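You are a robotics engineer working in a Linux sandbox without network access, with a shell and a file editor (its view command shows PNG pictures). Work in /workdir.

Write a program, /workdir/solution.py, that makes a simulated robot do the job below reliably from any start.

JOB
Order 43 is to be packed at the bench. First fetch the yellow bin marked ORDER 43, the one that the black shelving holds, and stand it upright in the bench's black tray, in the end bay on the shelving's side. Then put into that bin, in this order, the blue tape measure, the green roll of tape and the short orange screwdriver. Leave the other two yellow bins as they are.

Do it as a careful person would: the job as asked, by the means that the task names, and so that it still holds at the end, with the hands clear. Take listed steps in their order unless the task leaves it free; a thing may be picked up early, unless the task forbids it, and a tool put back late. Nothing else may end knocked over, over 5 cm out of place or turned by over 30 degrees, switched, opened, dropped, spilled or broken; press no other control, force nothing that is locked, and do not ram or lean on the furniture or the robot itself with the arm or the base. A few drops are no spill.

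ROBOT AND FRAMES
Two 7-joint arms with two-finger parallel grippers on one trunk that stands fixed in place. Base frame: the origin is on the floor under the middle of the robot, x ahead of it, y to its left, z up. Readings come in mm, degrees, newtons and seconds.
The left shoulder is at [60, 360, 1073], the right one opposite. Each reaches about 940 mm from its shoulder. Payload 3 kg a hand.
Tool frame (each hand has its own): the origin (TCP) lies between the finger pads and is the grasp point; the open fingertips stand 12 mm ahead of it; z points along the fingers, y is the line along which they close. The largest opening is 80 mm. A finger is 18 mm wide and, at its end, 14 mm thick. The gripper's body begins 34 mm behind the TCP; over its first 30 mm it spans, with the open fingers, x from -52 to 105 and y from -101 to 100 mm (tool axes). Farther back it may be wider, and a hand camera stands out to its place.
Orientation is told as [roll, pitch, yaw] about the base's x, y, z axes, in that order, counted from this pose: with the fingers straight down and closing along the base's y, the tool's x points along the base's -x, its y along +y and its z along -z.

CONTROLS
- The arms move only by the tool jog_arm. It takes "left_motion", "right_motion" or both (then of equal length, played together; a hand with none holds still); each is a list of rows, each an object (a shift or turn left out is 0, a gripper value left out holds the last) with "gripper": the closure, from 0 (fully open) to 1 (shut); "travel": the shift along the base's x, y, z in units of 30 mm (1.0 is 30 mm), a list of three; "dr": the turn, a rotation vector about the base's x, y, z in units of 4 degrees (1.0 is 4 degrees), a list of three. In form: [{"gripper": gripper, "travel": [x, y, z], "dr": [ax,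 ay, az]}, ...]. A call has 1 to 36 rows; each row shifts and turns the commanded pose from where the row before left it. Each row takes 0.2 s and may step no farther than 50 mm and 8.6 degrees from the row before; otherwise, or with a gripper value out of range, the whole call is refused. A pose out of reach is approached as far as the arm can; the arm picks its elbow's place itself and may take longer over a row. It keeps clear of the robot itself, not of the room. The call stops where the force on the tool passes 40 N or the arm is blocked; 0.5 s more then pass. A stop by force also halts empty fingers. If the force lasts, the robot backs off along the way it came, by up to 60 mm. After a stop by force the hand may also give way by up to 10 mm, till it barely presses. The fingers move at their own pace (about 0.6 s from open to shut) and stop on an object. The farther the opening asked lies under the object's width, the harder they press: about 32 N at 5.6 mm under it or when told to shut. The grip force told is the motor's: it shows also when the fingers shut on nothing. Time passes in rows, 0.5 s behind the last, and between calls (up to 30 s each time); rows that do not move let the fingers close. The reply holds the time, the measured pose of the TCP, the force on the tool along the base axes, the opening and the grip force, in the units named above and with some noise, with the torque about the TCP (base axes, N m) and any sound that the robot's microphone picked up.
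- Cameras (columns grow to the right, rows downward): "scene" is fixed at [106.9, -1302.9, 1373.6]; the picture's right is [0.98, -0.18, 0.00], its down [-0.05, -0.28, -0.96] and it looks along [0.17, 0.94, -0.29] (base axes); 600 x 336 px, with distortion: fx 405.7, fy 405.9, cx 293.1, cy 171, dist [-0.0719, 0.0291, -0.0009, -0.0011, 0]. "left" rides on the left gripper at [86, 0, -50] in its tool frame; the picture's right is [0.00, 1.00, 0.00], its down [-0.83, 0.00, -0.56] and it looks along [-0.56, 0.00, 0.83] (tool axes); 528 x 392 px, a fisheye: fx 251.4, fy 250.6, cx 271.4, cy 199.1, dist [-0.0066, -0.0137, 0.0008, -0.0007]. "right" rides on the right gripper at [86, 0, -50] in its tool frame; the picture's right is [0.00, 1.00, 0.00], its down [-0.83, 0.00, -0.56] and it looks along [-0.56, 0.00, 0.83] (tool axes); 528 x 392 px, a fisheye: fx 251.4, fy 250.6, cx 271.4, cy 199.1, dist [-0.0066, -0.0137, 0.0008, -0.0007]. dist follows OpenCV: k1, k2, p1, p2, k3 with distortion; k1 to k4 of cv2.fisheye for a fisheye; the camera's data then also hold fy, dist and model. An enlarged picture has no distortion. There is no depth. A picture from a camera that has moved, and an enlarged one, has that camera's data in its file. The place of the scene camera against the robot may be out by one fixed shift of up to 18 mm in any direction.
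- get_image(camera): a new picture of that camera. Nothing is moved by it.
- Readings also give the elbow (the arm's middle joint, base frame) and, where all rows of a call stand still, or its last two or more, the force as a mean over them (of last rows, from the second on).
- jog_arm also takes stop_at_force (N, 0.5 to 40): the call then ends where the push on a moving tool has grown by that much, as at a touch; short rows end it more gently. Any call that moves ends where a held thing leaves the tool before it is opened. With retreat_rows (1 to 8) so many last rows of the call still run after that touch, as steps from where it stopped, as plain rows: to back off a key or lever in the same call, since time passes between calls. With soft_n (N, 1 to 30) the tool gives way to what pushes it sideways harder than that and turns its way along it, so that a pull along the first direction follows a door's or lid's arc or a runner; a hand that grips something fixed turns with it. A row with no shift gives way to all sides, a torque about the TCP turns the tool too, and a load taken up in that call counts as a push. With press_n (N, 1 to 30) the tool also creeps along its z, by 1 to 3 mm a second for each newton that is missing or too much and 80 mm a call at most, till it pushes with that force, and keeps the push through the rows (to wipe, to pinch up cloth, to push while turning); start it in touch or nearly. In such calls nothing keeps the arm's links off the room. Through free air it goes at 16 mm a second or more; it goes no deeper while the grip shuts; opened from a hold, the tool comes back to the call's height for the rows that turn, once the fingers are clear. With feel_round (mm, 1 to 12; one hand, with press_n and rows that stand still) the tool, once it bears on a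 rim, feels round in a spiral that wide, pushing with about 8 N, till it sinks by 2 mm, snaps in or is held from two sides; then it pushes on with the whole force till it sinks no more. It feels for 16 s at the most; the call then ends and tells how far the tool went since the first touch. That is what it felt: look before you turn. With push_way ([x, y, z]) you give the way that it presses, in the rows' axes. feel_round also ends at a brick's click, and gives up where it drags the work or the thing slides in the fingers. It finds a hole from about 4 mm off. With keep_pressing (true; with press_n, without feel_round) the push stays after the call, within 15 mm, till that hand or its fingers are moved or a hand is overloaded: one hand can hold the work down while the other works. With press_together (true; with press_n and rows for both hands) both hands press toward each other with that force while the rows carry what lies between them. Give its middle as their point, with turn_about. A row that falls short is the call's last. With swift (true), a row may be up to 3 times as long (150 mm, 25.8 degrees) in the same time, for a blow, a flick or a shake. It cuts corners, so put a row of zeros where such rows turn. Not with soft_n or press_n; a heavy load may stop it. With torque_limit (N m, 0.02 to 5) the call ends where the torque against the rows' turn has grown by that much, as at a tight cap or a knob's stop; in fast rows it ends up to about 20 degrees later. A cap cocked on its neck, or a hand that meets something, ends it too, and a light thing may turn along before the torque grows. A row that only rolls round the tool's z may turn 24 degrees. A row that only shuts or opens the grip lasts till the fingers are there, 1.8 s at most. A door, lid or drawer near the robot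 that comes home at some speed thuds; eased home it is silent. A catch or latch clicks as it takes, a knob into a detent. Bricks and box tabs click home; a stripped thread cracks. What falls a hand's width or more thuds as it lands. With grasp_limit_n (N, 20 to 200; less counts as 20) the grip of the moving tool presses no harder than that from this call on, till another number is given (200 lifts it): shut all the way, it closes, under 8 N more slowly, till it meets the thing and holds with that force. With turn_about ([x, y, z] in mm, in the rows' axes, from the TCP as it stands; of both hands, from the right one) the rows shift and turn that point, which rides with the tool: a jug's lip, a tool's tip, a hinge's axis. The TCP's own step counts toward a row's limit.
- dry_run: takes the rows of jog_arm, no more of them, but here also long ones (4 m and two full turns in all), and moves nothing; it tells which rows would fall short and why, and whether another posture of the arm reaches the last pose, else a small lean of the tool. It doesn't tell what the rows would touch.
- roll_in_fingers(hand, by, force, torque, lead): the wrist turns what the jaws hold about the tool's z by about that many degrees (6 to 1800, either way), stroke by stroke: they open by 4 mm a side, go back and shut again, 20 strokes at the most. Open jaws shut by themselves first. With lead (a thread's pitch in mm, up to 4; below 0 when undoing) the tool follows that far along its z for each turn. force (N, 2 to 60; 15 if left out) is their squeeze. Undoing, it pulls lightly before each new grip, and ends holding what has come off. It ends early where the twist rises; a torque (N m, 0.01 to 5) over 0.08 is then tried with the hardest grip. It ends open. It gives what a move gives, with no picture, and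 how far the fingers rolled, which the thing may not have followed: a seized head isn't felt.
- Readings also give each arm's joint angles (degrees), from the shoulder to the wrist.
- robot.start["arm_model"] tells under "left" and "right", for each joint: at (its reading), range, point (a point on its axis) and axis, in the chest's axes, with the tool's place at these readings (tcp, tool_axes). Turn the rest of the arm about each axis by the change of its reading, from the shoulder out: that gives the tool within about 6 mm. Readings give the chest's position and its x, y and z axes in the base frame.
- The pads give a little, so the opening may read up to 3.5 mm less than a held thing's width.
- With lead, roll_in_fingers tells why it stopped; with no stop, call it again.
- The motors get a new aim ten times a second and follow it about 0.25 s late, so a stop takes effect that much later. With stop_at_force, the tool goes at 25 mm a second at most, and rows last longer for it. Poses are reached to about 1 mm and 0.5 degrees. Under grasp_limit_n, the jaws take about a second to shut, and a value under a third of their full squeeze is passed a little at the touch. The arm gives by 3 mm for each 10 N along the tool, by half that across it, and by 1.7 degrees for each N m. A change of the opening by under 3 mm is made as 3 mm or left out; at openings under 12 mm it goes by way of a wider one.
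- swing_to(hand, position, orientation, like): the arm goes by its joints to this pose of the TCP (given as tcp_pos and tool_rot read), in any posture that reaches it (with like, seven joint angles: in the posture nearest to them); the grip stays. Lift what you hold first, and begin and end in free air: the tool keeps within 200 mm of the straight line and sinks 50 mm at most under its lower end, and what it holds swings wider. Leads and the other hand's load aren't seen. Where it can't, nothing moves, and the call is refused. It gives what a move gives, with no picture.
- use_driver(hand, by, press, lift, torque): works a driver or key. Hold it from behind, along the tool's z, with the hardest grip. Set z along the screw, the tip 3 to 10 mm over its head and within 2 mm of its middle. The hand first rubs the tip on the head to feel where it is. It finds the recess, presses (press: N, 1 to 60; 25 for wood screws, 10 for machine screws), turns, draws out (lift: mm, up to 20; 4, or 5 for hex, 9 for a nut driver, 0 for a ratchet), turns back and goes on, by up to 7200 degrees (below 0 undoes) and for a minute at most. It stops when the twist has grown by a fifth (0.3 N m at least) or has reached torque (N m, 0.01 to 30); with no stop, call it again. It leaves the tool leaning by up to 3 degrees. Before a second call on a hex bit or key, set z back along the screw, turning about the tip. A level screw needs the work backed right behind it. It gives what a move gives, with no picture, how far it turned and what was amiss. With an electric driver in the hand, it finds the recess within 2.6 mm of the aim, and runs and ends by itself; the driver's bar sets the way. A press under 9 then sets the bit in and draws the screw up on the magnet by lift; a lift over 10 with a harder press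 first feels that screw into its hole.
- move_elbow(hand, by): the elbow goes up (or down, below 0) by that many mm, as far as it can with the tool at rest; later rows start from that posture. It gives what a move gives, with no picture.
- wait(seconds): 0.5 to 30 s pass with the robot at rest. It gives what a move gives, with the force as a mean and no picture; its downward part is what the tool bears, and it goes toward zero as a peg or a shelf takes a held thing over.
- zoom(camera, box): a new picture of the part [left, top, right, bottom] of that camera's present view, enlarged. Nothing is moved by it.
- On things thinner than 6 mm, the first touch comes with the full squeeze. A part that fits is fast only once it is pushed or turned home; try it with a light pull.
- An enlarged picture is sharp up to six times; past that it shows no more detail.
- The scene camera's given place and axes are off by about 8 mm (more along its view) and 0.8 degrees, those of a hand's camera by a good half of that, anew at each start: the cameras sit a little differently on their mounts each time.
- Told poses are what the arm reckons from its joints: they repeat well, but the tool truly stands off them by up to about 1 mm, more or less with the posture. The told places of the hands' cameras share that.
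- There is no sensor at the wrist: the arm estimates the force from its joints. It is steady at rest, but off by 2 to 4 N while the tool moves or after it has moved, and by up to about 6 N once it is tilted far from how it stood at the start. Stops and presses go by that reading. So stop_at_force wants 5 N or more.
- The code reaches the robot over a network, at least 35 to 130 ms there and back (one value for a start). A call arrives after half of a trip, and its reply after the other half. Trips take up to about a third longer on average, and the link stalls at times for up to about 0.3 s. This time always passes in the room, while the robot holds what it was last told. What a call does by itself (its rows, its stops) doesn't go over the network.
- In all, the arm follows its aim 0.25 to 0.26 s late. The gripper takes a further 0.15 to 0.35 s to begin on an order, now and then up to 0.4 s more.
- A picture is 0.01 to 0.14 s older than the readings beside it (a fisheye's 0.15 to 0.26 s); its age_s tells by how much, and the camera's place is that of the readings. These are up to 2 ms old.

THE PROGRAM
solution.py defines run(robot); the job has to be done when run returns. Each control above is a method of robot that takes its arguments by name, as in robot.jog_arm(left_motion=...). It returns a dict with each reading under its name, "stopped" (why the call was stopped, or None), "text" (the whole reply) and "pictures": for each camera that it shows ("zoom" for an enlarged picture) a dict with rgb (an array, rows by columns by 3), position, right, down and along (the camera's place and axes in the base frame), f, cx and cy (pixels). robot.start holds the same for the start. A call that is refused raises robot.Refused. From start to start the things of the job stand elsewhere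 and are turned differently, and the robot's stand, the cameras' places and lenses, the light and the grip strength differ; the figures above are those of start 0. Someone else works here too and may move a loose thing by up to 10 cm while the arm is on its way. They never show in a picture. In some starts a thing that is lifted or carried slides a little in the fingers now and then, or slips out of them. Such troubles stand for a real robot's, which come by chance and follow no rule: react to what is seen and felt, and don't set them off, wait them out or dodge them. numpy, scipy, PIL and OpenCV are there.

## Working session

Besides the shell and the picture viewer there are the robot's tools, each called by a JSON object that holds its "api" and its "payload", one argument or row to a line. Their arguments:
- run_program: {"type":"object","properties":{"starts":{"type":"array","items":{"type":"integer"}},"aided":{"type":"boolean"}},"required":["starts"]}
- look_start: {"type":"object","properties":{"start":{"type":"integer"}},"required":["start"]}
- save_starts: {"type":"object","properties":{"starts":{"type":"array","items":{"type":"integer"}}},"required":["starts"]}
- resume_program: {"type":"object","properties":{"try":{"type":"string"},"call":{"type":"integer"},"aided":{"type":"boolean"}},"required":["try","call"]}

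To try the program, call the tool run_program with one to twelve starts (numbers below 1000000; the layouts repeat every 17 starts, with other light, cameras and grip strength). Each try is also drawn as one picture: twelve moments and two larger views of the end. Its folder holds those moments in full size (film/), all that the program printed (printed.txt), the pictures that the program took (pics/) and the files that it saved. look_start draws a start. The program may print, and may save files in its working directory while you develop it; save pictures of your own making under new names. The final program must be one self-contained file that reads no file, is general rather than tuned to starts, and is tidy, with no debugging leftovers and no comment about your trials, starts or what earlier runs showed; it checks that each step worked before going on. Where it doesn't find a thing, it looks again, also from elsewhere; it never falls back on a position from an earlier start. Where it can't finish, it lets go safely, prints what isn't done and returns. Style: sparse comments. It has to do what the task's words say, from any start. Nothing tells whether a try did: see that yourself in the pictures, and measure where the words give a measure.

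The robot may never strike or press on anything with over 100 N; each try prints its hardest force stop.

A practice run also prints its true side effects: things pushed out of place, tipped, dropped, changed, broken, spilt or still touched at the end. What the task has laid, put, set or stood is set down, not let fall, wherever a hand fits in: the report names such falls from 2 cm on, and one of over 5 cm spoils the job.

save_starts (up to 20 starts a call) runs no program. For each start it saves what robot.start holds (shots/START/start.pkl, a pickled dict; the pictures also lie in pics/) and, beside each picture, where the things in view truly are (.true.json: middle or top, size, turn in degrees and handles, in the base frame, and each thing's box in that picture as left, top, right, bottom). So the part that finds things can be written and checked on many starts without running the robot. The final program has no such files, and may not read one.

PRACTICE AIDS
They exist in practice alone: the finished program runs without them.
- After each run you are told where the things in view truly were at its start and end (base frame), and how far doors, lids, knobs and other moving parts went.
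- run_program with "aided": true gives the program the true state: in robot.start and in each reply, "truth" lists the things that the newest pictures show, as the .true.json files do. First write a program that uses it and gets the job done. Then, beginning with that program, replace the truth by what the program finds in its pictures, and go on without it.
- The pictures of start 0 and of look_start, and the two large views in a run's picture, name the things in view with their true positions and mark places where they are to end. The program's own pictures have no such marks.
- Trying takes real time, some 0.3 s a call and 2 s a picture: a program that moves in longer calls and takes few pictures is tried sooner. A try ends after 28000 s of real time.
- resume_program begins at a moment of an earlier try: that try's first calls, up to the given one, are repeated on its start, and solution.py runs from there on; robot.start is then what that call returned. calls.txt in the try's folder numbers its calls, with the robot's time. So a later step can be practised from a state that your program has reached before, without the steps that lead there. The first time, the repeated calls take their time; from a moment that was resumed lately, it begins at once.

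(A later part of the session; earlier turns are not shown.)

{"api": "run_program", "payload": {
  "starts": [4],
  "aided": true
}}

```text
start 4: the program crashed; ended at 5 s after 2 calls; force stops 0; side effects: none; picture: runs/010_start4/film.png
truly, at the start (base frame, mm): parts bin middle [120.0, -833.0, 1061.0], turned -179.0 degrees; right tray bay top [433.0, -306.0, 814.0], turned -90.0 degrees; tape measure middle [643.0, -29.0, 859.0], turned 28.0 degrees; insulating tape middle [877.0, -63.0, 835.0], turned -63.0 degrees; stubby screwdriver middle [831.0, 67.0, 842.0], turned 41.0 degrees
truly, at the end (base frame, mm): parts bin middle [120.0, -833.0, 1061.0], turned -179.0 degrees; right tray bay top [433.0, -306.0, 814.0], turned -90.0 degrees; tape measure middle [643.0, -29.0, 859.0], turned 28.0 degrees; yellow bin top [120.0, -819.0, 1002.0], turned -179.0 degrees; insulating tape middle [877.0, -63.0, 835.0], turned -63.0 degrees; stubby screwdriver middle [831.0, 67.0, 842.0], turned 41.0 degrees
[4s c2] VARIANT -120 99 0 0
Traceback (most recent call last):
  File "solution.py", line 1199, in run
    job.go('right', cell.posture('right', backed(grasp, 70)[None], hand_balls(48), skip=BIN, least=0)); first = False
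                    ~~~~~~~~~~~~^^^^^^^^^^^^^^^^^^^^^^^^^^^^^^^^^^^^^^^^^^^^^^^^^^^^^^^^^^^^^^^^^^^^^
  File "solution.py", line 691, in posture
    raise Trouble(f'no free posture for the {hand} arm')
<run_path>.Trouble: no free posture for the right arm
```

```bash
cd /workdir; cut -c1-170 runs/010_start4/printed.txt
```

```text
[4s c2] VARIANT -120 99 0 0
Traceback (most recent call last):
  File "solution.py", line 1199, in run
    job.go('right', cell.posture('right', backed(grasp, 70)[None], hand_balls(48), skip=BIN, least=0)); first = False
                    ~~~~~~~~~~~~^^^^^^^^^^^^^^^^^^^^^^^^^^^^^^^^^^^^^^^^^^^^^^^^^^^^^^^^^^^^^^^^^^^^^
  File "solution.py", line 691, in posture
    raise Trouble(f'no free posture for the {hand} arm')
<run_path>.Trouble: no free posture for the right arm
```

```bash
cd /workdir; ls; ls src runs 2>/dev/null | head -60; cat build.sh; wc -l src/*; cat ex.py
```

```text
ba.py
binfit.pkl
build.sh
colstat.py
common.py
dev.py
ex.py
f2.py
fam.py
fitbin.py
fitin.py
fititems.py
kin.py
lg.py
lib.py
mont.py
o1.txt
o2.txt
ov.py
pics
runs
shots
simik.py
solution.py
src
start0
summ.py
t1.py
t2.py
t3.py
t_arm.py
v1.py
runs:
002_start1
002_start4
003_start4
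004_start4
005_start4
006_start6
007_start4
008_start14
009_start14
010_start4

src:
a_geo.py
b_things.py
c_arm.py
d_see.py
e_rig.py
f_plan.py
g_job.py
z_dbg.py
#!/bin/bash
cd /workdir/src
if [ "$1" = final ]; then cat a_geo.py b_things.py c_arm.py d_see.py e_rig.py f_plan.py g_job.py | grep -v '#DBG' > ../solution.py
else cat a_geo.py b_things.py c_arm.py d_see.py e_rig.py f_plan.py g_job.py z_dbg.py > ../solution.py; fi
cat a_geo.py b_things.py c_arm.py d_see.py e_rig.py f_plan.py g_job.py z_dbg.py > ../dev.py
python3 -m pyflakes ../solution.py 2>/dev/null; python3 -c "import ast;ast.parse(open('../solution.py').read())"
  109 src/a_geo.py
  103 src/b_things.py
  116 src/c_arm.py
  207 src/d_see.py
   65 src/e_rig.py
  204 src/f_plan.py
  327 src/g_job.py
   51 src/z_dbg.py
 1182 total

def run(robot):
    job = Job(robot); dbg_start(job); rig, cell = job.rig, job.cell
    for hand in OTHER:
        level = job.parked(hand); level[2, 3] = max(level[2, 3], rig.tool(hand)[2, 3] + 20); rig.jog(hand, level, 35)
    T = {t['name']: t for t in robot.start['truth']}
    cell.bay = pose(np.array(T['right tray bay']['top']) * [1, 1, 0])
    t = T['parts bin']
    def see(tag):
        sh = rig.shot('right'); dbg_shot('bin_' + tag, sh, job); return dbg_true('bin')
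    first = True
    for f, h, lean, opening in VARIANTS:
        cell.lying[BIN] = spot_at((*t['centre'][:2], t['yaw'] + 90), SHELF), 0
        grasp = cell.pose_of(BIN) @ tool_pose((f, 0, h), 90, 0, -lean)
        dbg('VARIANT', f, h, lean, opening)
        if first:
            job.go('right', cell.posture('right', backed(grasp, 70)[None], hand_balls(48), skip=BIN, least=0)); first = False
        rig.grip('right', 60); rig.jog('right', backed(grasp, 70)); rig.jog('right', grasp, 5, touch=9)
        rig.grip('right', opening); dbg('grip', rig.opening('right'), rig.state['right_grasp_force'], rig.state['right_wrist_force'])
        up = shifted(grasp, (0, 0, 45)); rig.jog('right', up, 6); see('lift')
        for k in range(2):
            rows = [{'travel': [1.2, 0, 0], 'dr': [0, 0, -1.5]}] * 3 + [{'travel': [0, .6, .5]}] * 2 + [{'travel': [0, -.6, -.5]}] * 2 + [{'travel': [-1.2, 0, 0], 'dr': [0, 0, 1.5]}] * 3
            rig.play('right', rows * 3); see('shake'); dbg('F', rig.state['right_wrist_force'], rig.state['right_moment'], rig.state['right_grasp_force'])
        rig.jog('right', shifted(grasp, (0, 0, -2)), 3, touch=7); rig.grip('right', 60); rig.jog('right', backed(grasp, 70)); t = see('down')
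    dbg_end()
VARIANTS = [(-120, 99, 0, 0), (-120, 100, 8, 0), (-122, 106, 26, 14), (-126.5, 122, 0, 0), (-126.5, 118, 8, 0)]
```

```bash
cd /workdir; cat src/a_geo.py src/b_things.py src/c_arm.py
```

```text
"""Packs order 43: fetches its bin from the shelving into the tray and fills it. Units: mm and degrees."""
import itertools
from dataclasses import dataclass

import cv2
import numpy as np
from scipy.spatial.transform import Rotation

DECK, TRAY, SHELF = 826., 814., 998.
DOWN = np.diag([-1., 1., -1.])
UP = np.array([0., 0., 1.])
OTHER = {'left': 'right', 'right': 'left'}


class Trouble(Exception):
    """A step that did not work."""


# ---------------------------------------------------------------- geometry

def turn(yaw=0., pitch=0., roll=0.):
    angles = np.stack(np.broadcast_arrays(pitch, roll, yaw), -1)
    return Rotation.from_euler('yxz', angles, degrees=True).as_matrix()


def pose(position=(0., 0., 0.), axes=np.eye(3)):
    position = np.asarray(position, float)
    T = np.zeros(np.broadcast_shapes(position.shape[:-1], axes.shape[:-2]) + (4, 4))
    T[..., :3, :3], T[..., :3, 3], T[..., 3, 3] = axes, position, 1
    return T


def tool_pose(position, yaw=0., pitch=0., roll=0.):
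    """Fingers down; a positive pitch raises the camera's side."""
    return pose(position, turn(yaw, pitch, roll) @ DOWN)


def shifted(T, by):
    return pose(by) @ T


def backed(T, by):
    return T @ pose([0, 0, -by])


def placed(T, points):
    return np.asarray(points, float) @ T[..., :3, :3].swapaxes(-1, -2) + T[..., None, :3, 3]


def heading(T):
    return np.degrees(np.arctan2(T[..., 1, 0], T[..., 0, 0]))


def wrapped(angle):
    return (angle + 180) % 360 - 180


def rotation_between(A, B):
    return Rotation.from_matrix(B[..., :3, :3] @ A[..., :3, :3].swapaxes(-1, -2)).as_rotvec(degrees=True)


def distance(A, B):
    return np.linalg.norm(A[..., :3, 3] - B[..., :3, 3], axis=-1)


def grid(*values):
    return np.array(list(itertools.product(*values)), float).T


def beads(a, b, radius, pitch=None):
    """A row of balls [x, y, z, radius] from a to b."""
    count = int(np.ceil(np.linalg.norm(np.subtract(b, a)) / (pitch or 1.4 * radius))) + 1
    return np.c_[np.linspace(a, b, count), np.full(count, radius)]


def circle(radius, count=20):
    angle = np.linspace(0, 2 * np.pi, count, endpoint=False)
    return radius * np.c_[np.cos(angle), np.sin(angle)]


def balls_at(T, balls):
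    centres = placed(T, balls[:, :3])
    return np.concatenate([centres, np.broadcast_to(balls[:, 3:], centres.shape[:-1] + (1,))], -1)


def boxes_at(T, corners):
    return [(np.linalg.inv(T @ pose(np.add(a, b) / 2)), np.abs(np.subtract(b, a)) / 2) for a, b in corners]


def box_gaps(balls, boxes):
    """The distance of each ball from the nearest box."""
    points = np.ascontiguousarray(balls[..., :3].reshape(-1, 3).T, np.float32)
    nearest = np.full(points.shape[1], 1e3, np.float32)
    for inverse, half in boxes:
        inverse = inverse.astype(np.float32)
        out = np.abs(inverse[:3, :3] @ points + inverse[:3, 3:]) - half[:, None].astype(np.float32)
        nearest = np.minimum(nearest, np.sqrt((np.maximum(out, 0) ** 2).sum(0)) + np.minimum(out.max(0), 0))
    return nearest.reshape(balls.shape[:-1]) - balls[..., 3]


def ball_gaps(balls, others):
    """The distance of each ball from the nearest of the others."""
    nearest = np.full(balls.shape[:-1], 1e3, np.float32)
    x, y, z = np.moveaxis(balls[..., :3], -1, 0).astype(np.float32)
    for a, b, c, radius in np.asarray(others, np.float32):
        nearest = np.minimum(nearest, np.sqrt((x - a) ** 2 + (y - b) ** 2 + (z - c) ** 2) - radius)
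    return nearest - balls[..., 3]


# ---------------------------------------------------------------- the things

@dataclass(eq=False)
class Thing:
    name: str
    colour: str
    radius: float
    pieces: list        # convex parts as a camera sees them
    balls: np.ndarray   # its bulk
    rests: list         # per way of lying: its pose over a spot, and its holds
    slot: float = 0.    # where along the bin it is to go


def piece(corners, coloured=True, anchor=(0, 0, 0)):
    """A convex part; the part with the nearer anchor hides the other."""
    return np.vstack([anchor, corners]), coloured


def block(a, b):
    return grid(*zip(a, b)).T


def prism(outline, y0, y1):
    return np.array([(x, y, z) for x, z in outline for y in (y0, y1)], float)


def lathe(*rings):
    return np.vstack([np.c_[np.full(16, x), circle(radius, 16) * [1, .9]] for x, radius in rings])


def puck(radius, z0, z1):
    return np.array([(x, y, z) for x, y in circle(radius, 28) for z in (z0, z1)])


def bin_pieces():
    side = [(-118, 0), (94, 0), (125, 25), (134.5, 69), (117.5, 126), (-116, 126)]
    half = [62.5 + z / 31 for _, z in side]
    parts = [[(x, sign * y, z) for (x, z), y in zip(side[:4], half) for sign in (1, -1)],
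             [(x, sign * y, z) for (x, z), y in ((side[0], half[0]), (side[5], half[5])) for sign in (1, -1)],
             block((-134.5, -70.5, 116), (-116, 70.5, 126)), block((-118, -66.5, 0), (92, 66.5, 6))]
    for sign in (1, -1):
        parts.append([(x, sign * (y - inset), z) for (x, z), y in zip(side, half) for inset in (0, 3)])
        parts.append(block((-134.5, sign * 60, 116), (117.5, sign * 70.5, 126)))
    return [piece(part) for part in parts]


def tape_measure_pieces():
    disc = circle(26) + [-1.5, 1]
    button = placed(pose((21.4, 0, 27.3), turn(0, 38)), puck(1, -1.2, 1.2) * [9.2, 7.8, 1])
    return [piece(prism([*circle(34) * [1, .94] - .5, (34, -32), (-33, -32)], -15.7, 15.7), False),
            piece(prism(disc, 15.7, 18.3), True, (0, 31, 0)), piece(prism(disc, -15.7, -18.3), True, (0, -31, 0)),
            piece(block((-21, -18.3, -11), (17.5, -18.6, 11)), False, (0, -33, 0)),
            piece(block((-12, 18.3, -18), (9, 19.7, 25.5)), False, (0, 33, 0)), piece(button, True, (21, 0, 27))]


def screwdriver_pieces():
    cap, neck = (-38, 17.6), (-6.3, 12.8)
    return [piece(lathe((-45.5, 9), (-42.7, 14.4), cap), True, (-68, 0, 0)),
            piece(lathe(cap, (-25, 17.5), neck), False, (-10, 0, 0)),
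            piece(lathe(neck, (.6, 13.8), (4.3, 13.2)), True, (-2, 0, 0)),
            piece(lathe((4.3, 3), (47.5, 3)), False, (10, 0, 0))]


# A hold: x, height and yaw of the tool over the spot, the width gripped, a cost, and whether it suits the bin.
FLAT_HOLDS = [(0, 19, yaw, 67 if yaw % 180 == 0 else 71, yaw % 180 / 30, True) for yaw in (0, 90, 180, 270)]
TAPE_MEASURE = Thing(
    'tape measure', 'blue', 52, tape_measure_pieces(),
    np.array([(x, 0, z, 16) for x, z in circle(18, 10)] + [(x, 0, -22, 11) for x in (-24, 0, 24)]),
    [(pose((0, 0, 33.3)), [(x, 52, yaw, 32, abs(x) / 3, x == 0) for x in (0, -12, 12) for yaw in (0, 180)]
      + [(0, 36, yaw, 70, 14, False) for yaw in (90, 270)]),
     (pose((0, 0, 16), turn(0, 0, 90)), FLAT_HOLDS), (pose((0, 0, 16), turn(0, 0, -90)), FLAT_HOLDS)], slot=75)
ROLL = Thing(
    'roll of tape', 'green', 34, [piece(puck(31, -9.5, 9.5)), piece(puck(18, 9.5, 9.6), False, (0, 0, 1))],
    np.array([(x, y, 0, 9.5) for x, y in circle(21.5, 16)]),
    [(pose((0, 0, 9.5)), [(0, 19, yaw, 62, 0, True) for yaw in range(0, 360, 10)])], slot=-9)
SCREWDRIVER = Thing(
    'screwdriver', 'orange', 52, screwdriver_pieces(),
    np.vstack([[(-30, 0, 0, 17), (-22, 0, 0, 17), (-12, 0, 0, 14), (-4, 0, 0, 12)], beads((10, 0, -1), (44, 0, -4), 3.5)]),
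    [(pose((0, 0, 15.5), turn(0, 5)), [(x, 19, yaw, width, cost, yaw == 0 and cost == 0) for yaw in (0, 180)
                                       for x, width, cost in ((-26, 35, 0), (-15, 32, 4), (-2, 27, 9))])], slot=-9)
ITEMS = (TAPE_MEASURE, ROLL, SCREWDRIVER)

# The bin's x points to its low front; its origin lies under its middle.
BIN = Thing('bin', 'yellow', 165, bin_pieces(),
            np.array([(x, y, z, 14) for x, y, z in grid(np.linspace(-104, 120, 5), (-57, 57), (14, 64, 113)).T]),
            [(pose(), [])])
BIN_OUTLINE = [((-134.5, -71, 0), (134.5, 71, 127))]
BIN_WALLS = [((-134, -71, 0), (-118, 71, 127)), ((128, -71, 0), (134, 71, 70)), ((108, -71, 0), (134, 71, 20))] + [
    ((-134, sign * inner, 0), (front, sign * 71, top))
    for sign in (1, -1) for inner, front, top in ((59, 134, 60), (61, 130, 120), (68, 122, 127))]
BIN_FLOOR, BIN_TOP = 4., 127.
BIN_LIP = np.array([-126.5, 0, 118])

# The fixed furniture, from the floor under the middle of the end bay.
TOPS = [((-230, -135, 700), (520, 1100, TRAY)), ((167, -135, 700), (520, 1100, DECK)),
        ((-230, 430, 700), (520, 1100, DECK)), ((-230, -135, 700), (520, -85, DECK)),
        ((-230, -135, 700), (-166, 1100, DECK)), ((-755, -900, 940), (125, -430, SHELF))]
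FITTINGS = [((395, -130, DECK), (490, 45, 1185)), ((350, -115, DECK), (400, -35, 1000)),
            ((310, -85, DECK), (360, -35, 880)), ((168, -66, DECK), (243, 70, 836)),
            ((-160, 690, DECK), (250, 1100, 930)), ((-755, -900, 1391), (125, -430, 1450)),
            ((80, -475, 0), (125, -430, 1450)), ((-755, -475, 0), (-710, -430, 1450))]


# ---------------------------------------------------------------- the arms

# link, then a ball about the shoulder with all joints at zero
LINK_BALLS = np.array([
    (0, 0, -60, 0, 60), (0, 0, 0, -120, 62), (0, 0, 0, -180, 62),
    (1, 0, 65, 0, 60), (1, 0, 25, 70, 58), (1, 0, 0, 120, 58), (1, 0, 0, 170, 58),
    (2, 0, 0, 216, 58), (2, 25, 25, 265, 55), (2, 82, 60, 316, 54), (2, 82, 20, 316, 54),
    (3, 82, -20, 316, 54), (3, 82, -60, 316, 54), (3, 30, -25, 365, 55), (3, 0, 0, 411, 57),
    (4, 0, 0, 460, 56), (4, 0, 10, 495, 48), (4, 0, 52, 530, 40), (4, 0, 80, 570, 32), (4, 0, 88, 610, 32),
    (4, 0, 92, 650, 34), (4, 0, 82, 700, 48), (4, 0, 35, 700, 50),
    (5, 0, -9, 700, 50), (5, -45, 0, 690, 48), (5, -88, 0, 662, 46), (5, -88, 0, 705, 46), (5, -88, 0, 740, 46)])
PALM_BALLS = np.vstack(
    [beads((0, -84, -54), (0, 84, -54), 18), beads((0, -78, -86), (0, 78, -86), 23),
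     beads((0, 0, -140), (0, 0, -170), 45, 30), beads((34, 0, -118), (-34, 0, -118), 10, 68),
     beads((30, 0, -95), (78, 0, -75), 6), beads((-45, 0, -51), (-45, 0, -74), 8), [(93, 0, -60, 16)],
     [(x, y, z, 5) for x, z in ((95, -49), (82, -58), (104, -62), (91, -71)) for y in (-8, 8)]]
    + [beads((x, -96, -40), (x, 96, -40), 6, 24) for x in (-11, 11)])
NO_BALLS = np.zeros((0, 4))


def finger_balls(opening):
    one = np.array([(-3, 7, 5, 7), (3, 7, 5, 7), (0, 10, -8, 10), (0, 12, -24, 11)]) + [0, opening / 2, 0, 0]
    return np.vstack([one, one * [1, -1, 1, 1]])


def hand_balls(opening):
    return np.vstack([finger_balls(opening), PALM_BALLS])


class Arm:
    """Kinematics of one arm, for many postures at once."""

    def __init__(self, start, hand):
        model = start['arm_model'][hand]
        chest = pose(start['chest position'], np.array(start['chest axes']).T)
        self.at = np.array(model['at'])
        self.low, self.high = np.array(model['range']).T + [[8, 8, 8, 29, 8, 8, 6], [-8, -8, -8, -8, -8, -6, -6]]
        self.points = placed(chest, model['point'])
        self.axes = np.array(model['axis']) @ chest[:3, :3].T
        self.axes /= np.linalg.norm(self.axes, axis=1, keepdims=True)
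        self.twists = np.zeros((7, 4, 4))
        self.twists[:, :3, :3] = np.cross(np.eye(3), self.axes[:, None])
        self.twists[:, :3, 3] = np.cross(self.points, self.axes)
        self.tool = chest @ pose(model['tcp'], Rotation.from_matrix(np.array(model['tool_axes']).T).as_matrix())
        self.shoulder = self.points[0]
        self.links = LINK_BALLS[:, 0]
        at_zero = np.linalg.inv(self.frames(np.zeros(7)))[self.links]
        self.link_points = placed(at_zero, (self.shoulder + LINK_BALLS[:, 1:4])[:, None])

    def frames(self, q):
        angle = np.radians(q - self.at)[..., None, None]
        steps = np.eye(4) + np.sin(angle) * self.twists + (1 - np.cos(angle)) * (self.twists @ self.twists)
        for i in range(1, 7):
            steps[..., i, :, :] = steps[..., i - 1, :, :] @ steps[..., i, :, :]
        return steps

    def pose(self, q):
        return self.frames(q)[..., 6, :, :] @ self.tool

    def balls(self, q):
        centres = placed(self.frames(q)[..., self.links, :, :], self.link_points)[..., 0, :]
        return np.concatenate([centres, np.broadcast_to(LINK_BALLS[:, 4:], centres.shape[:-1] + (1,))], -1)

    def solve(self, q, goals, rounds=30):
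        """The postures nearest to q that reach the goals, and whether they do."""
        for _ in range(rounds):
            F = self.frames(q)
            T = F[:, 6] @ self.tool
            axes = (F[..., :3, :3] @ self.axes[..., None])[..., 0]
            levers = T[:, None, :3, 3] - placed(F, self.points[:, None])[:, :, 0]
            Jt = np.concatenate([np.cross(axes, levers) / 1000, axes], -1)
            miss = np.c_[(goals - T)[..., :3, 3] / 1000, np.radians(rotation_between(T, goals))]
            step = np.degrees(Jt @ np.linalg.solve(Jt.swapaxes(1, 2) @ Jt + 1e-4 * np.eye(6), miss[..., None]))[..., 0]
            longest = np.abs(step).max(1, keepdims=True)
            q = np.clip(q + step * 15 / np.maximum(longest, 15), self.low, self.high)
            if longest.max() < .02:
                break
        T = self.pose(q)
        return q, (distance(T, goals) < .5) & (np.linalg.norm(rotation_between(T, goals), axis=-1) < .3)

    def postures(self, goals, swivels=(0, -40, 40)):
        """Elbow-up postures for the goals, with the index of the goal that each one reaches."""
        index = np.repeat(np.arange(len(goals)), len(swivels))
        goals, swivel = goals[index], np.tile(swivels, len(index) // len(swivels))
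        wrist = backed(goals, 210)[:, :3, 3] - self.shoulder
        far = np.hypot(wrist[:, 0], wrist[:, 1])
        q = np.zeros((len(goals), 7))
        q[:, 0] = np.degrees(np.arctan2(wrist[:, 1], wrist[:, 0])) * np.sign(self.axes[0, 2]) - swivel
        q[:, 2] = swivel
        q[:, 1] = np.interp(far, [300, 800], [-30, 70]) - np.degrees(np.arctan2(wrist[:, 2], far))
        q[:, 3] = np.interp(far, [300, 600, 800], [160, 105, 45])
        q[:, 5] = np.minimum(q[:, 1] + q[:, 3], 165)
        local = self.pose(q)[:, :3, :3].swapaxes(1, 2) @ goals[:, :3, :3]
        middle = (self.low[6] + self.high[6]) / 2
        q[:, 6] = middle + wrapped(heading(local) * np.sign(self.axes[6] @ self.tool[:3, 2]) - middle)
        q, good = self.solve(np.clip(q, self.low, self.high), goals)
        return q[good], index[good]

    def follow(self, q, goals, steps=3):
        """The postures on the straight way from q to the goals, and whether the way can be gone."""
        first = self.pose(q)
        swing = rotation_between(first, goals)
        way, good = [q], np.ones(len(q), bool)
        for part in np.linspace(0, 1, steps + 1)[1:]:
            axes = Rotation.from_rotvec(part * swing, degrees=True).as_matrix() @ first[:, :3, :3]
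            q, reached = self.solve(q, pose((first + part * (goals - first))[:, :3, 3], axes), 8)
            way.append(q)
            good &= reached
        return np.stack(way, 1), good

    def strain(self, q):
        """A cost for postures near the joints' ends or with the elbow turned aside."""
        room = np.minimum(q - self.low, self.high - q)
        return (np.maximum(12 - room, 0) ** 2).sum(-1) / 30 + (q[..., 2] / 40) ** 2 + (q[..., 4] / 80) ** 2
```

```bash
cd /workdir; cat src/d_see.py src/e_rig.py
```

```text
# ---------------------------------------------------------------- seeing

# hue from, hue to, the same where the picture is overexposed, least saturation in shade and in light, least chroma
COLOURS = {'yellow': (37, 66, 66, .62, .2, 16), 'blue': (205, 245, 245, .38, .18, 14),
           'green': (85, 165, 165, .35, .2, 14), 'orange': (6, 35, 46, .55, .3, 35)}


def camera_frame(picture):
    return pose(picture['position'], np.column_stack([picture[axis] for axis in ('right', 'down', 'along')]))


def mount_pose(error):
    return pose(error[:3], Rotation.from_rotvec(error[3:6], degrees=True).as_matrix())


def to_pixels(picture, points):
    """Projects points that are given in the camera's axes."""
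    x, y, z = np.moveaxis(points, -1, 0)
    if picture.get('model') == 'fisheye':
        aside = np.hypot(x, y) + 1e-9
        angle = np.arctan2(aside, z)
        scale = angle * np.polyval([*picture['dist'][::-1], 1], angle ** 2) / aside
    else:
        scale = 1 / np.maximum(z, 1e-6)
    return picture['cx'] + picture['f'] * x * scale, picture['cy'] + picture.get('fy', picture['f']) * y * scale


def colour_mask(rgb, colour):
    first, last, last_bright, shade, light, chroma = COLOURS[colour]
    smooth = cv2.GaussianBlur(rgb.astype(np.float32), (0, 0), .7)
    hue, saturation, value = cv2.split(cv2.cvtColor(smooth, cv2.COLOR_RGB2HSV))
    last = np.interp(value, [240, 252], [last, last_bright])
    least = np.interp(value, [100, 190, 245], [shade, .6 * shade + .4 * light, light])
    inside = np.uint8((hue > first) & (hue < last) & (saturation > least) & (saturation * value > chroma))
    square = np.ones((5, 5), np.uint8)
    half_covered = value > .5 * cv2.dilate(value * inside, square)
    return cv2.erode(inside, square) | (inside & half_covered)


class View:
    """One colour of a picture, as a small pinhole camera aimed at a ball of space would see it."""

    def __init__(self, shot, colour, centre, radius, size):
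        self.shot, self.size = shot, size
        to_eye = np.linalg.inv(shot.eye())
        towards = placed(to_eye, [centre])[0]
        self.aim = pose(axes=Rotation.align_vectors([towards], [UP])[0].as_matrix())
        self.f = size / 2 * np.linalg.norm(towards) / radius
        across = (np.arange(size) - (size - 1) / 2) / self.f
        rays = np.dstack([*np.meshgrid(across, across), np.ones((size, size))]) @ self.aim[:3, :3].T
        self.rays = rays / np.linalg.norm(rays, axis=2, keepdims=True)
        u, v = np.float32(to_pixels(shot.picture, self.rays))
        mask = shot.mask(colour)
        shrink = shot.picture['f'] / self.f
        self.mask = cv2.remap(cv2.GaussianBlur(mask, (0, 0), .4 * shrink) if shrink > 1.5 else mask, u, v, cv2.INTER_LINEAR)
        self.open = (u > 1) & (v > 1) & (u < mask.shape[1] - 2) & (v < mask.shape[0] - 2) & (self.rays[..., 2] > .5)
        for *place, bulk in balls_at(to_eye @ shot.tool, shot.in_front):
            self.open &= self.rays @ place < np.sqrt(max(np.dot(place, place) - (bulk + 3) ** 2, 0))

    def eye(self, mount=None):
        return self.shot.eye(mount) @ self.aim

    def draw(self, things, mount=None):
        """Paints (pose, pieces) from far to near."""
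        to_eye = np.linalg.inv(self.eye(mount))
        pieces = [(placed(to_eye @ T, points), coloured) for T, parts in things for points, coloured in parts]
        canvas = np.zeros((2 * self.size, 2 * self.size), np.uint8)
        for points, coloured in sorted(pieces, key=lambda part: -part[0][0] @ part[0][0]):
            pixels = 2 * self.f * points[1:, :2] / np.maximum(points[1:, 2:], 10) + self.size - .5
            cv2.fillConvexPoly(canvas, cv2.convexHull(np.int32(np.round(pixels * 16))), 255 * coloured, shift=4)
        return cv2.resize(canvas, self.mask.shape, interpolation=cv2.INTER_AREA).astype(np.float32) / 255

    def misfit(self, things, blur, mount=None):
        wrong = cv2.GaussianBlur((self.draw(things, mount) - self.mask) * self.open, (0, 0), blur)
        stride = max(1, int(blur))
        return wrong[::stride, ::stride].ravel()

    def overlap(self, things, mount=None):
        """The areas that drawing and picture share, that they cover together nearby, and of the whole drawing."""
        whole = self.draw(things, mount)
        drawn = whole * self.open
        near = cv2.dilate(drawn, np.ones((self.size // 12,) * 2, np.uint8)) * self.open
        return np.array([np.minimum(drawn, self.mask).sum(), np.maximum(drawn, self.mask * near).sum(), whole.sum()])

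    def slide(self, T, pieces, rest_of_mask, blur):
        """The level shift that lays the drawn thing best on the picture, and how well."""
        drawn = cv2.GaussianBlur(self.draw([(T, pieces)]), (0, 0), blur)
        seen = np.float32(self.open)
        gain = (2 * cv2.filter2D(rest_of_mask, -1, drawn, borderType=cv2.BORDER_CONSTANT)
                - cv2.filter2D(.75 * seen - .75, -1, drawn ** 2, borderType=cv2.BORDER_CONSTANT) - (drawn ** 2).sum())
        _, best, _, peak = cv2.minMaxLoc(gain)
        eye = self.eye()
        local = placed(np.linalg.inv(eye), T[None, :3, 3])[0]
        ray = eye[:3, :3] @ (local / local[2] + np.r_[np.subtract(peak, self.size // 2) / self.f, 0])
        return eye[:3, 3] + ray * (T[2, 3] - eye[2, 3]) / min(ray[2], -1e-3) - T[:3, 3], best


class Shot:
    """A picture of a hand's camera; mount is that camera's error of place and aim."""

    def __init__(self, picture, tool, opening, mount):
        self.picture, self.tool, self.mount = picture, tool, mount
        self.in_front = np.vstack([finger_balls(opening), beads((0, -84, -54), (0, 84, -54), 22)])
        self.masks = {}

    def mask(self, colour):
        if colour not in self.masks:
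            self.masks[colour] = colour_mask(self.picture['rgb'], colour).astype(np.float32)
        return self.masks[colour]

    def eye(self, mount=None):
        return camera_frame(self.picture) @ mount_pose(self.mount if mount is None else mount)

    def sample(self, image, points):
        local = placed(np.linalg.inv(self.eye()), points)
        u, v = np.float32(to_pixels(self.picture, local))
        return cv2.remap(image, u, v, cv2.INTER_LINEAR) * (local[..., 2] > .45 * np.linalg.norm(local, axis=-1))

    def patches(self, colour, frame, xs, ys, height):
        """Where the colour shows on a level plane, the largest patch first."""
        points = placed(frame, np.dstack([*np.meshgrid(xs, ys), np.full((len(ys), len(xs)), height)]))
        found = self.sample(self.mask(colour), points)
        count, labels = cv2.connectedComponents(cv2.dilate(np.uint8(found > .3), np.ones((13, 13), np.uint8)))
        weights = sorted((found * (labels == label) for label in range(1, count)), key=np.sum, reverse=True)
        return [np.tensordot(weight, points) / weight.sum() for weight in weights if weight.sum() > 4]


def descend(misfit, x, steps, blurs, stiffness=0., rounds=3):
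    """Robust Gauss-Newton on blurred differences, from coarse to fine; stiffness holds x near where it began."""
    x, steps = np.array(x, float), np.array(steps, float)
    first = x.copy()
    for blur in blurs:
        for _ in range(rounds):
            wrong = misfit(x, blur)
            J = np.array([misfit(x + nudge, blur) - misfit(x - nudge, blur) for nudge in np.diag(steps * blur / 2)]) / blur
            weighted = J / np.sqrt(1 + (wrong / .15) ** 2)
            normal = weighted @ J.T
            hold = np.diag(np.broadcast_to(stiffness, x.shape) * steps ** 2)
            step = np.linalg.solve(normal + hold + 1e-3 * np.diag(np.diag(normal)) + 1e-6 * np.eye(len(x)),
                                   weighted @ wrong + hold @ ((x - first) / steps))
            x -= steps * np.clip(step, -3 * blur, 3 * blur)
            if np.abs(step).max() < .1 * blur:
                break
    return x


def agreement(views, things, mount=None):
    shared, together, whole = sum(view.overlap(things, mount) for view in views)
    return shared / max(together, .4 * whole, 1)


def spot_at(x, floor):
    return pose((x[0], x[1], floor), turn(x[2]))


def locate(thing, shots, place, floor, spread, yaws=range(0, 360, 15), beside=()):
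    """How the thing lies within spread of the place: its spot, the index of its rest, and the fit from 0 to 1."""
    size, beside = (240 if thing.colour == 'yellow' else 128), list(beside)
    middle = floor + (75 if thing.colour == 'yellow' else thing.rests[0][0][2, 3])

    def views_about(point, radius):
        return [View(shot, thing.colour, (point[0], point[1], middle), radius, size) for shot in shots]

    wide = views_about(place, thing.radius + spread)[0]
    blur = size * thing.radius / (thing.radius + spread) / 40
    target = cv2.GaussianBlur(wide.mask * wide.open * (1 - wide.draw(beside)), (0, 0), blur)
    guesses = []
    for rest, yaw in itertools.product(range(len(thing.rests)), yaws):
        shift, gain = wide.slide(spot_at((*place[:2], yaw), floor) @ thing.rests[rest][0], thing.pieces, target, blur)
        guesses.append((gain, rest, np.r_[place[:2] + shift[:2], yaw]))
    guesses.sort(key=lambda guess: -guess[0])
    views = views_about(guesses[0][2], 1.35 * thing.radius)
    results = []
    for _, rest, x in guesses:
        if len(results) == 4:
            break
        if any(rest == old[1] and abs(wrapped(x[2] - heading(old[0]))) < 35 for old in results):
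            continue

        def scene(x):
            return beside + [(spot_at(x, floor) @ thing.rests[rest][0], thing.pieces)]

        step = 2.7 * thing.radius / size
        x = descend(lambda x, blur: np.concatenate([view.misfit(scene(x), blur) for view in views]),
                    x, (step, step, 90 * step / thing.radius), (6, 3, 1.5), (0, 0, 1e-4))
        seen = sum(view.overlap(scene(x)) - view.overlap(beside) for view in views)
        wrong = sum(np.abs(view.misfit(scene(x), 1)).sum() for view in views)
        results.append((spot_at(x, floor), rest, seen[0] / max(seen[1], .4 * seen[2], 1), wrong))
    return min(results, key=lambda result: result[3])[:3]


def calibrate(shots, bins, bins_known):
    """The camera's mount error, and the poses of the standing bins, from pictures of them."""
    middle = np.mean(bins, 0)[:3, 3] + 70 * UP
    views = [View(shot, 'yellow', middle, 290, 320) for shot in shots]

    def scene(x):
        moves = np.zeros((len(bins), 3)) if bins_known else x[6:].reshape(-1, 3)
        return [(T @ spot_at(move, 0), BIN.pieces) for T, move in zip(bins, moves)]

    free = 0 if bins_known else len(bins)
    x = descend(lambda x, blur: np.concatenate([view.misfit(scene(x), blur, x[:6]) for view in views]),
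                np.zeros(6 + 3 * free), [1.5] * 3 + [.25] * 3 + [1.5, 1.5, .6] * free, (6, 3, 1.5, 1),
                [.05] * 3 + [8] * 3 + [0] * 3 * free)
    return x[:6], [T for T, _ in scene(x)], agreement(views, scene(x), x[:6])


# ---------------------------------------------------------------- the robot

class Rig:
    """The robot's controls, in poses."""

    def __init__(self, robot):
        self.robot, self.state = robot, robot.start
        self.arms = {hand: Arm(robot.start, hand) for hand in OTHER}
        self.lenses = {hand: robot.start['pictures'][hand] for hand in OTHER}
        self.cameras = {hand: np.linalg.inv(self.tool(hand)) @ camera_frame(self.lenses[hand]) for hand in OTHER}
        self.mounts = {hand: np.zeros(6) for hand in OTHER}

    def joints(self, hand):
        return np.array(self.state[f'{hand}_joint angles'])

    def tool(self, hand):
        axes = Rotation.from_euler('xyz', self.state[f'{hand}_tool_rot'], degrees=True).as_matrix()
        return pose(self.state[f'{hand}_tcp_pos'], axes @ DOWN)

    def opening(self, hand):
        return self.state[f'{hand}_grip_width']

    def play(self, hand, rows, **options):
        for first in range(0, len(rows), 36):
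            self.state = self.robot.jog_arm(**{f'{hand}_motion': rows[first:first + 36]}, **options)
            if self.state['stopped']:
                return False
        return True

    def jog(self, hand, goal, step=20., touch=None):
        """Goes straight to the goal; False if it was stopped on the way."""
        now = self.tool(hand)
        shift, swing = (goal - now)[:3, 3], rotation_between(now, goal)
        count = int(np.ceil(max(np.linalg.norm(shift) / step, np.linalg.norm(swing) / 4, 1)))
        row = {'travel': (shift / count / 30).tolist(), 'dr': (swing / count / 4).tolist()}
        return self.play(hand, [row] * count, **({'stop_at_force': touch} if touch else {}))

    def swing(self, hand, q):
        goal = self.arms[hand].pose(q)
        angles = Rotation.from_matrix(goal[:3, :3] @ DOWN).as_euler('xyz', degrees=True)
        try:
            self.state = self.robot.swing_to(hand=hand, position=goal[:3, 3].tolist(),
                                             orientation=angles.tolist(), like=q.tolist())
        except self.robot.Refused:
            self.jog(hand, goal)
        return not self.state['stopped'] and distance(self.tool(hand), goal) < 10

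    def grip(self, hand, opening):
        self.play(hand, [{'gripper': float(np.clip(1 - opening / 80, 0, 1))}] * 3)

    def shot(self, hand, centre=None, radius=None):
        """A picture; enlarged about the given ball of space if the camera has that in view."""
        box = None
        if centre is not None:
            towards = placed(np.linalg.inv(self.tool(hand) @ self.cameras[hand]), [centre])[0]
            middle = np.array(to_pixels(self.lenses[hand], towards))
            reach = max(44., self.lenses[hand]['f'] * np.arctan2(radius, np.linalg.norm(towards)))
            if towards[2] > .7 * np.linalg.norm(towards) and reach < 150:
                limit = self.lenses[hand]['rgb'].shape[1::-1]
                box = np.clip([middle - reach, middle + reach], 0, limit).astype(int).ravel().tolist()
        reply = self.robot.zoom(camera=hand, box=box) if box else self.robot.get_image(camera=hand)
        picture = reply['pictures']['zoom' if box else hand]
        return Shot(picture, self.tool(hand), self.opening(hand), self.mounts[hand])
```

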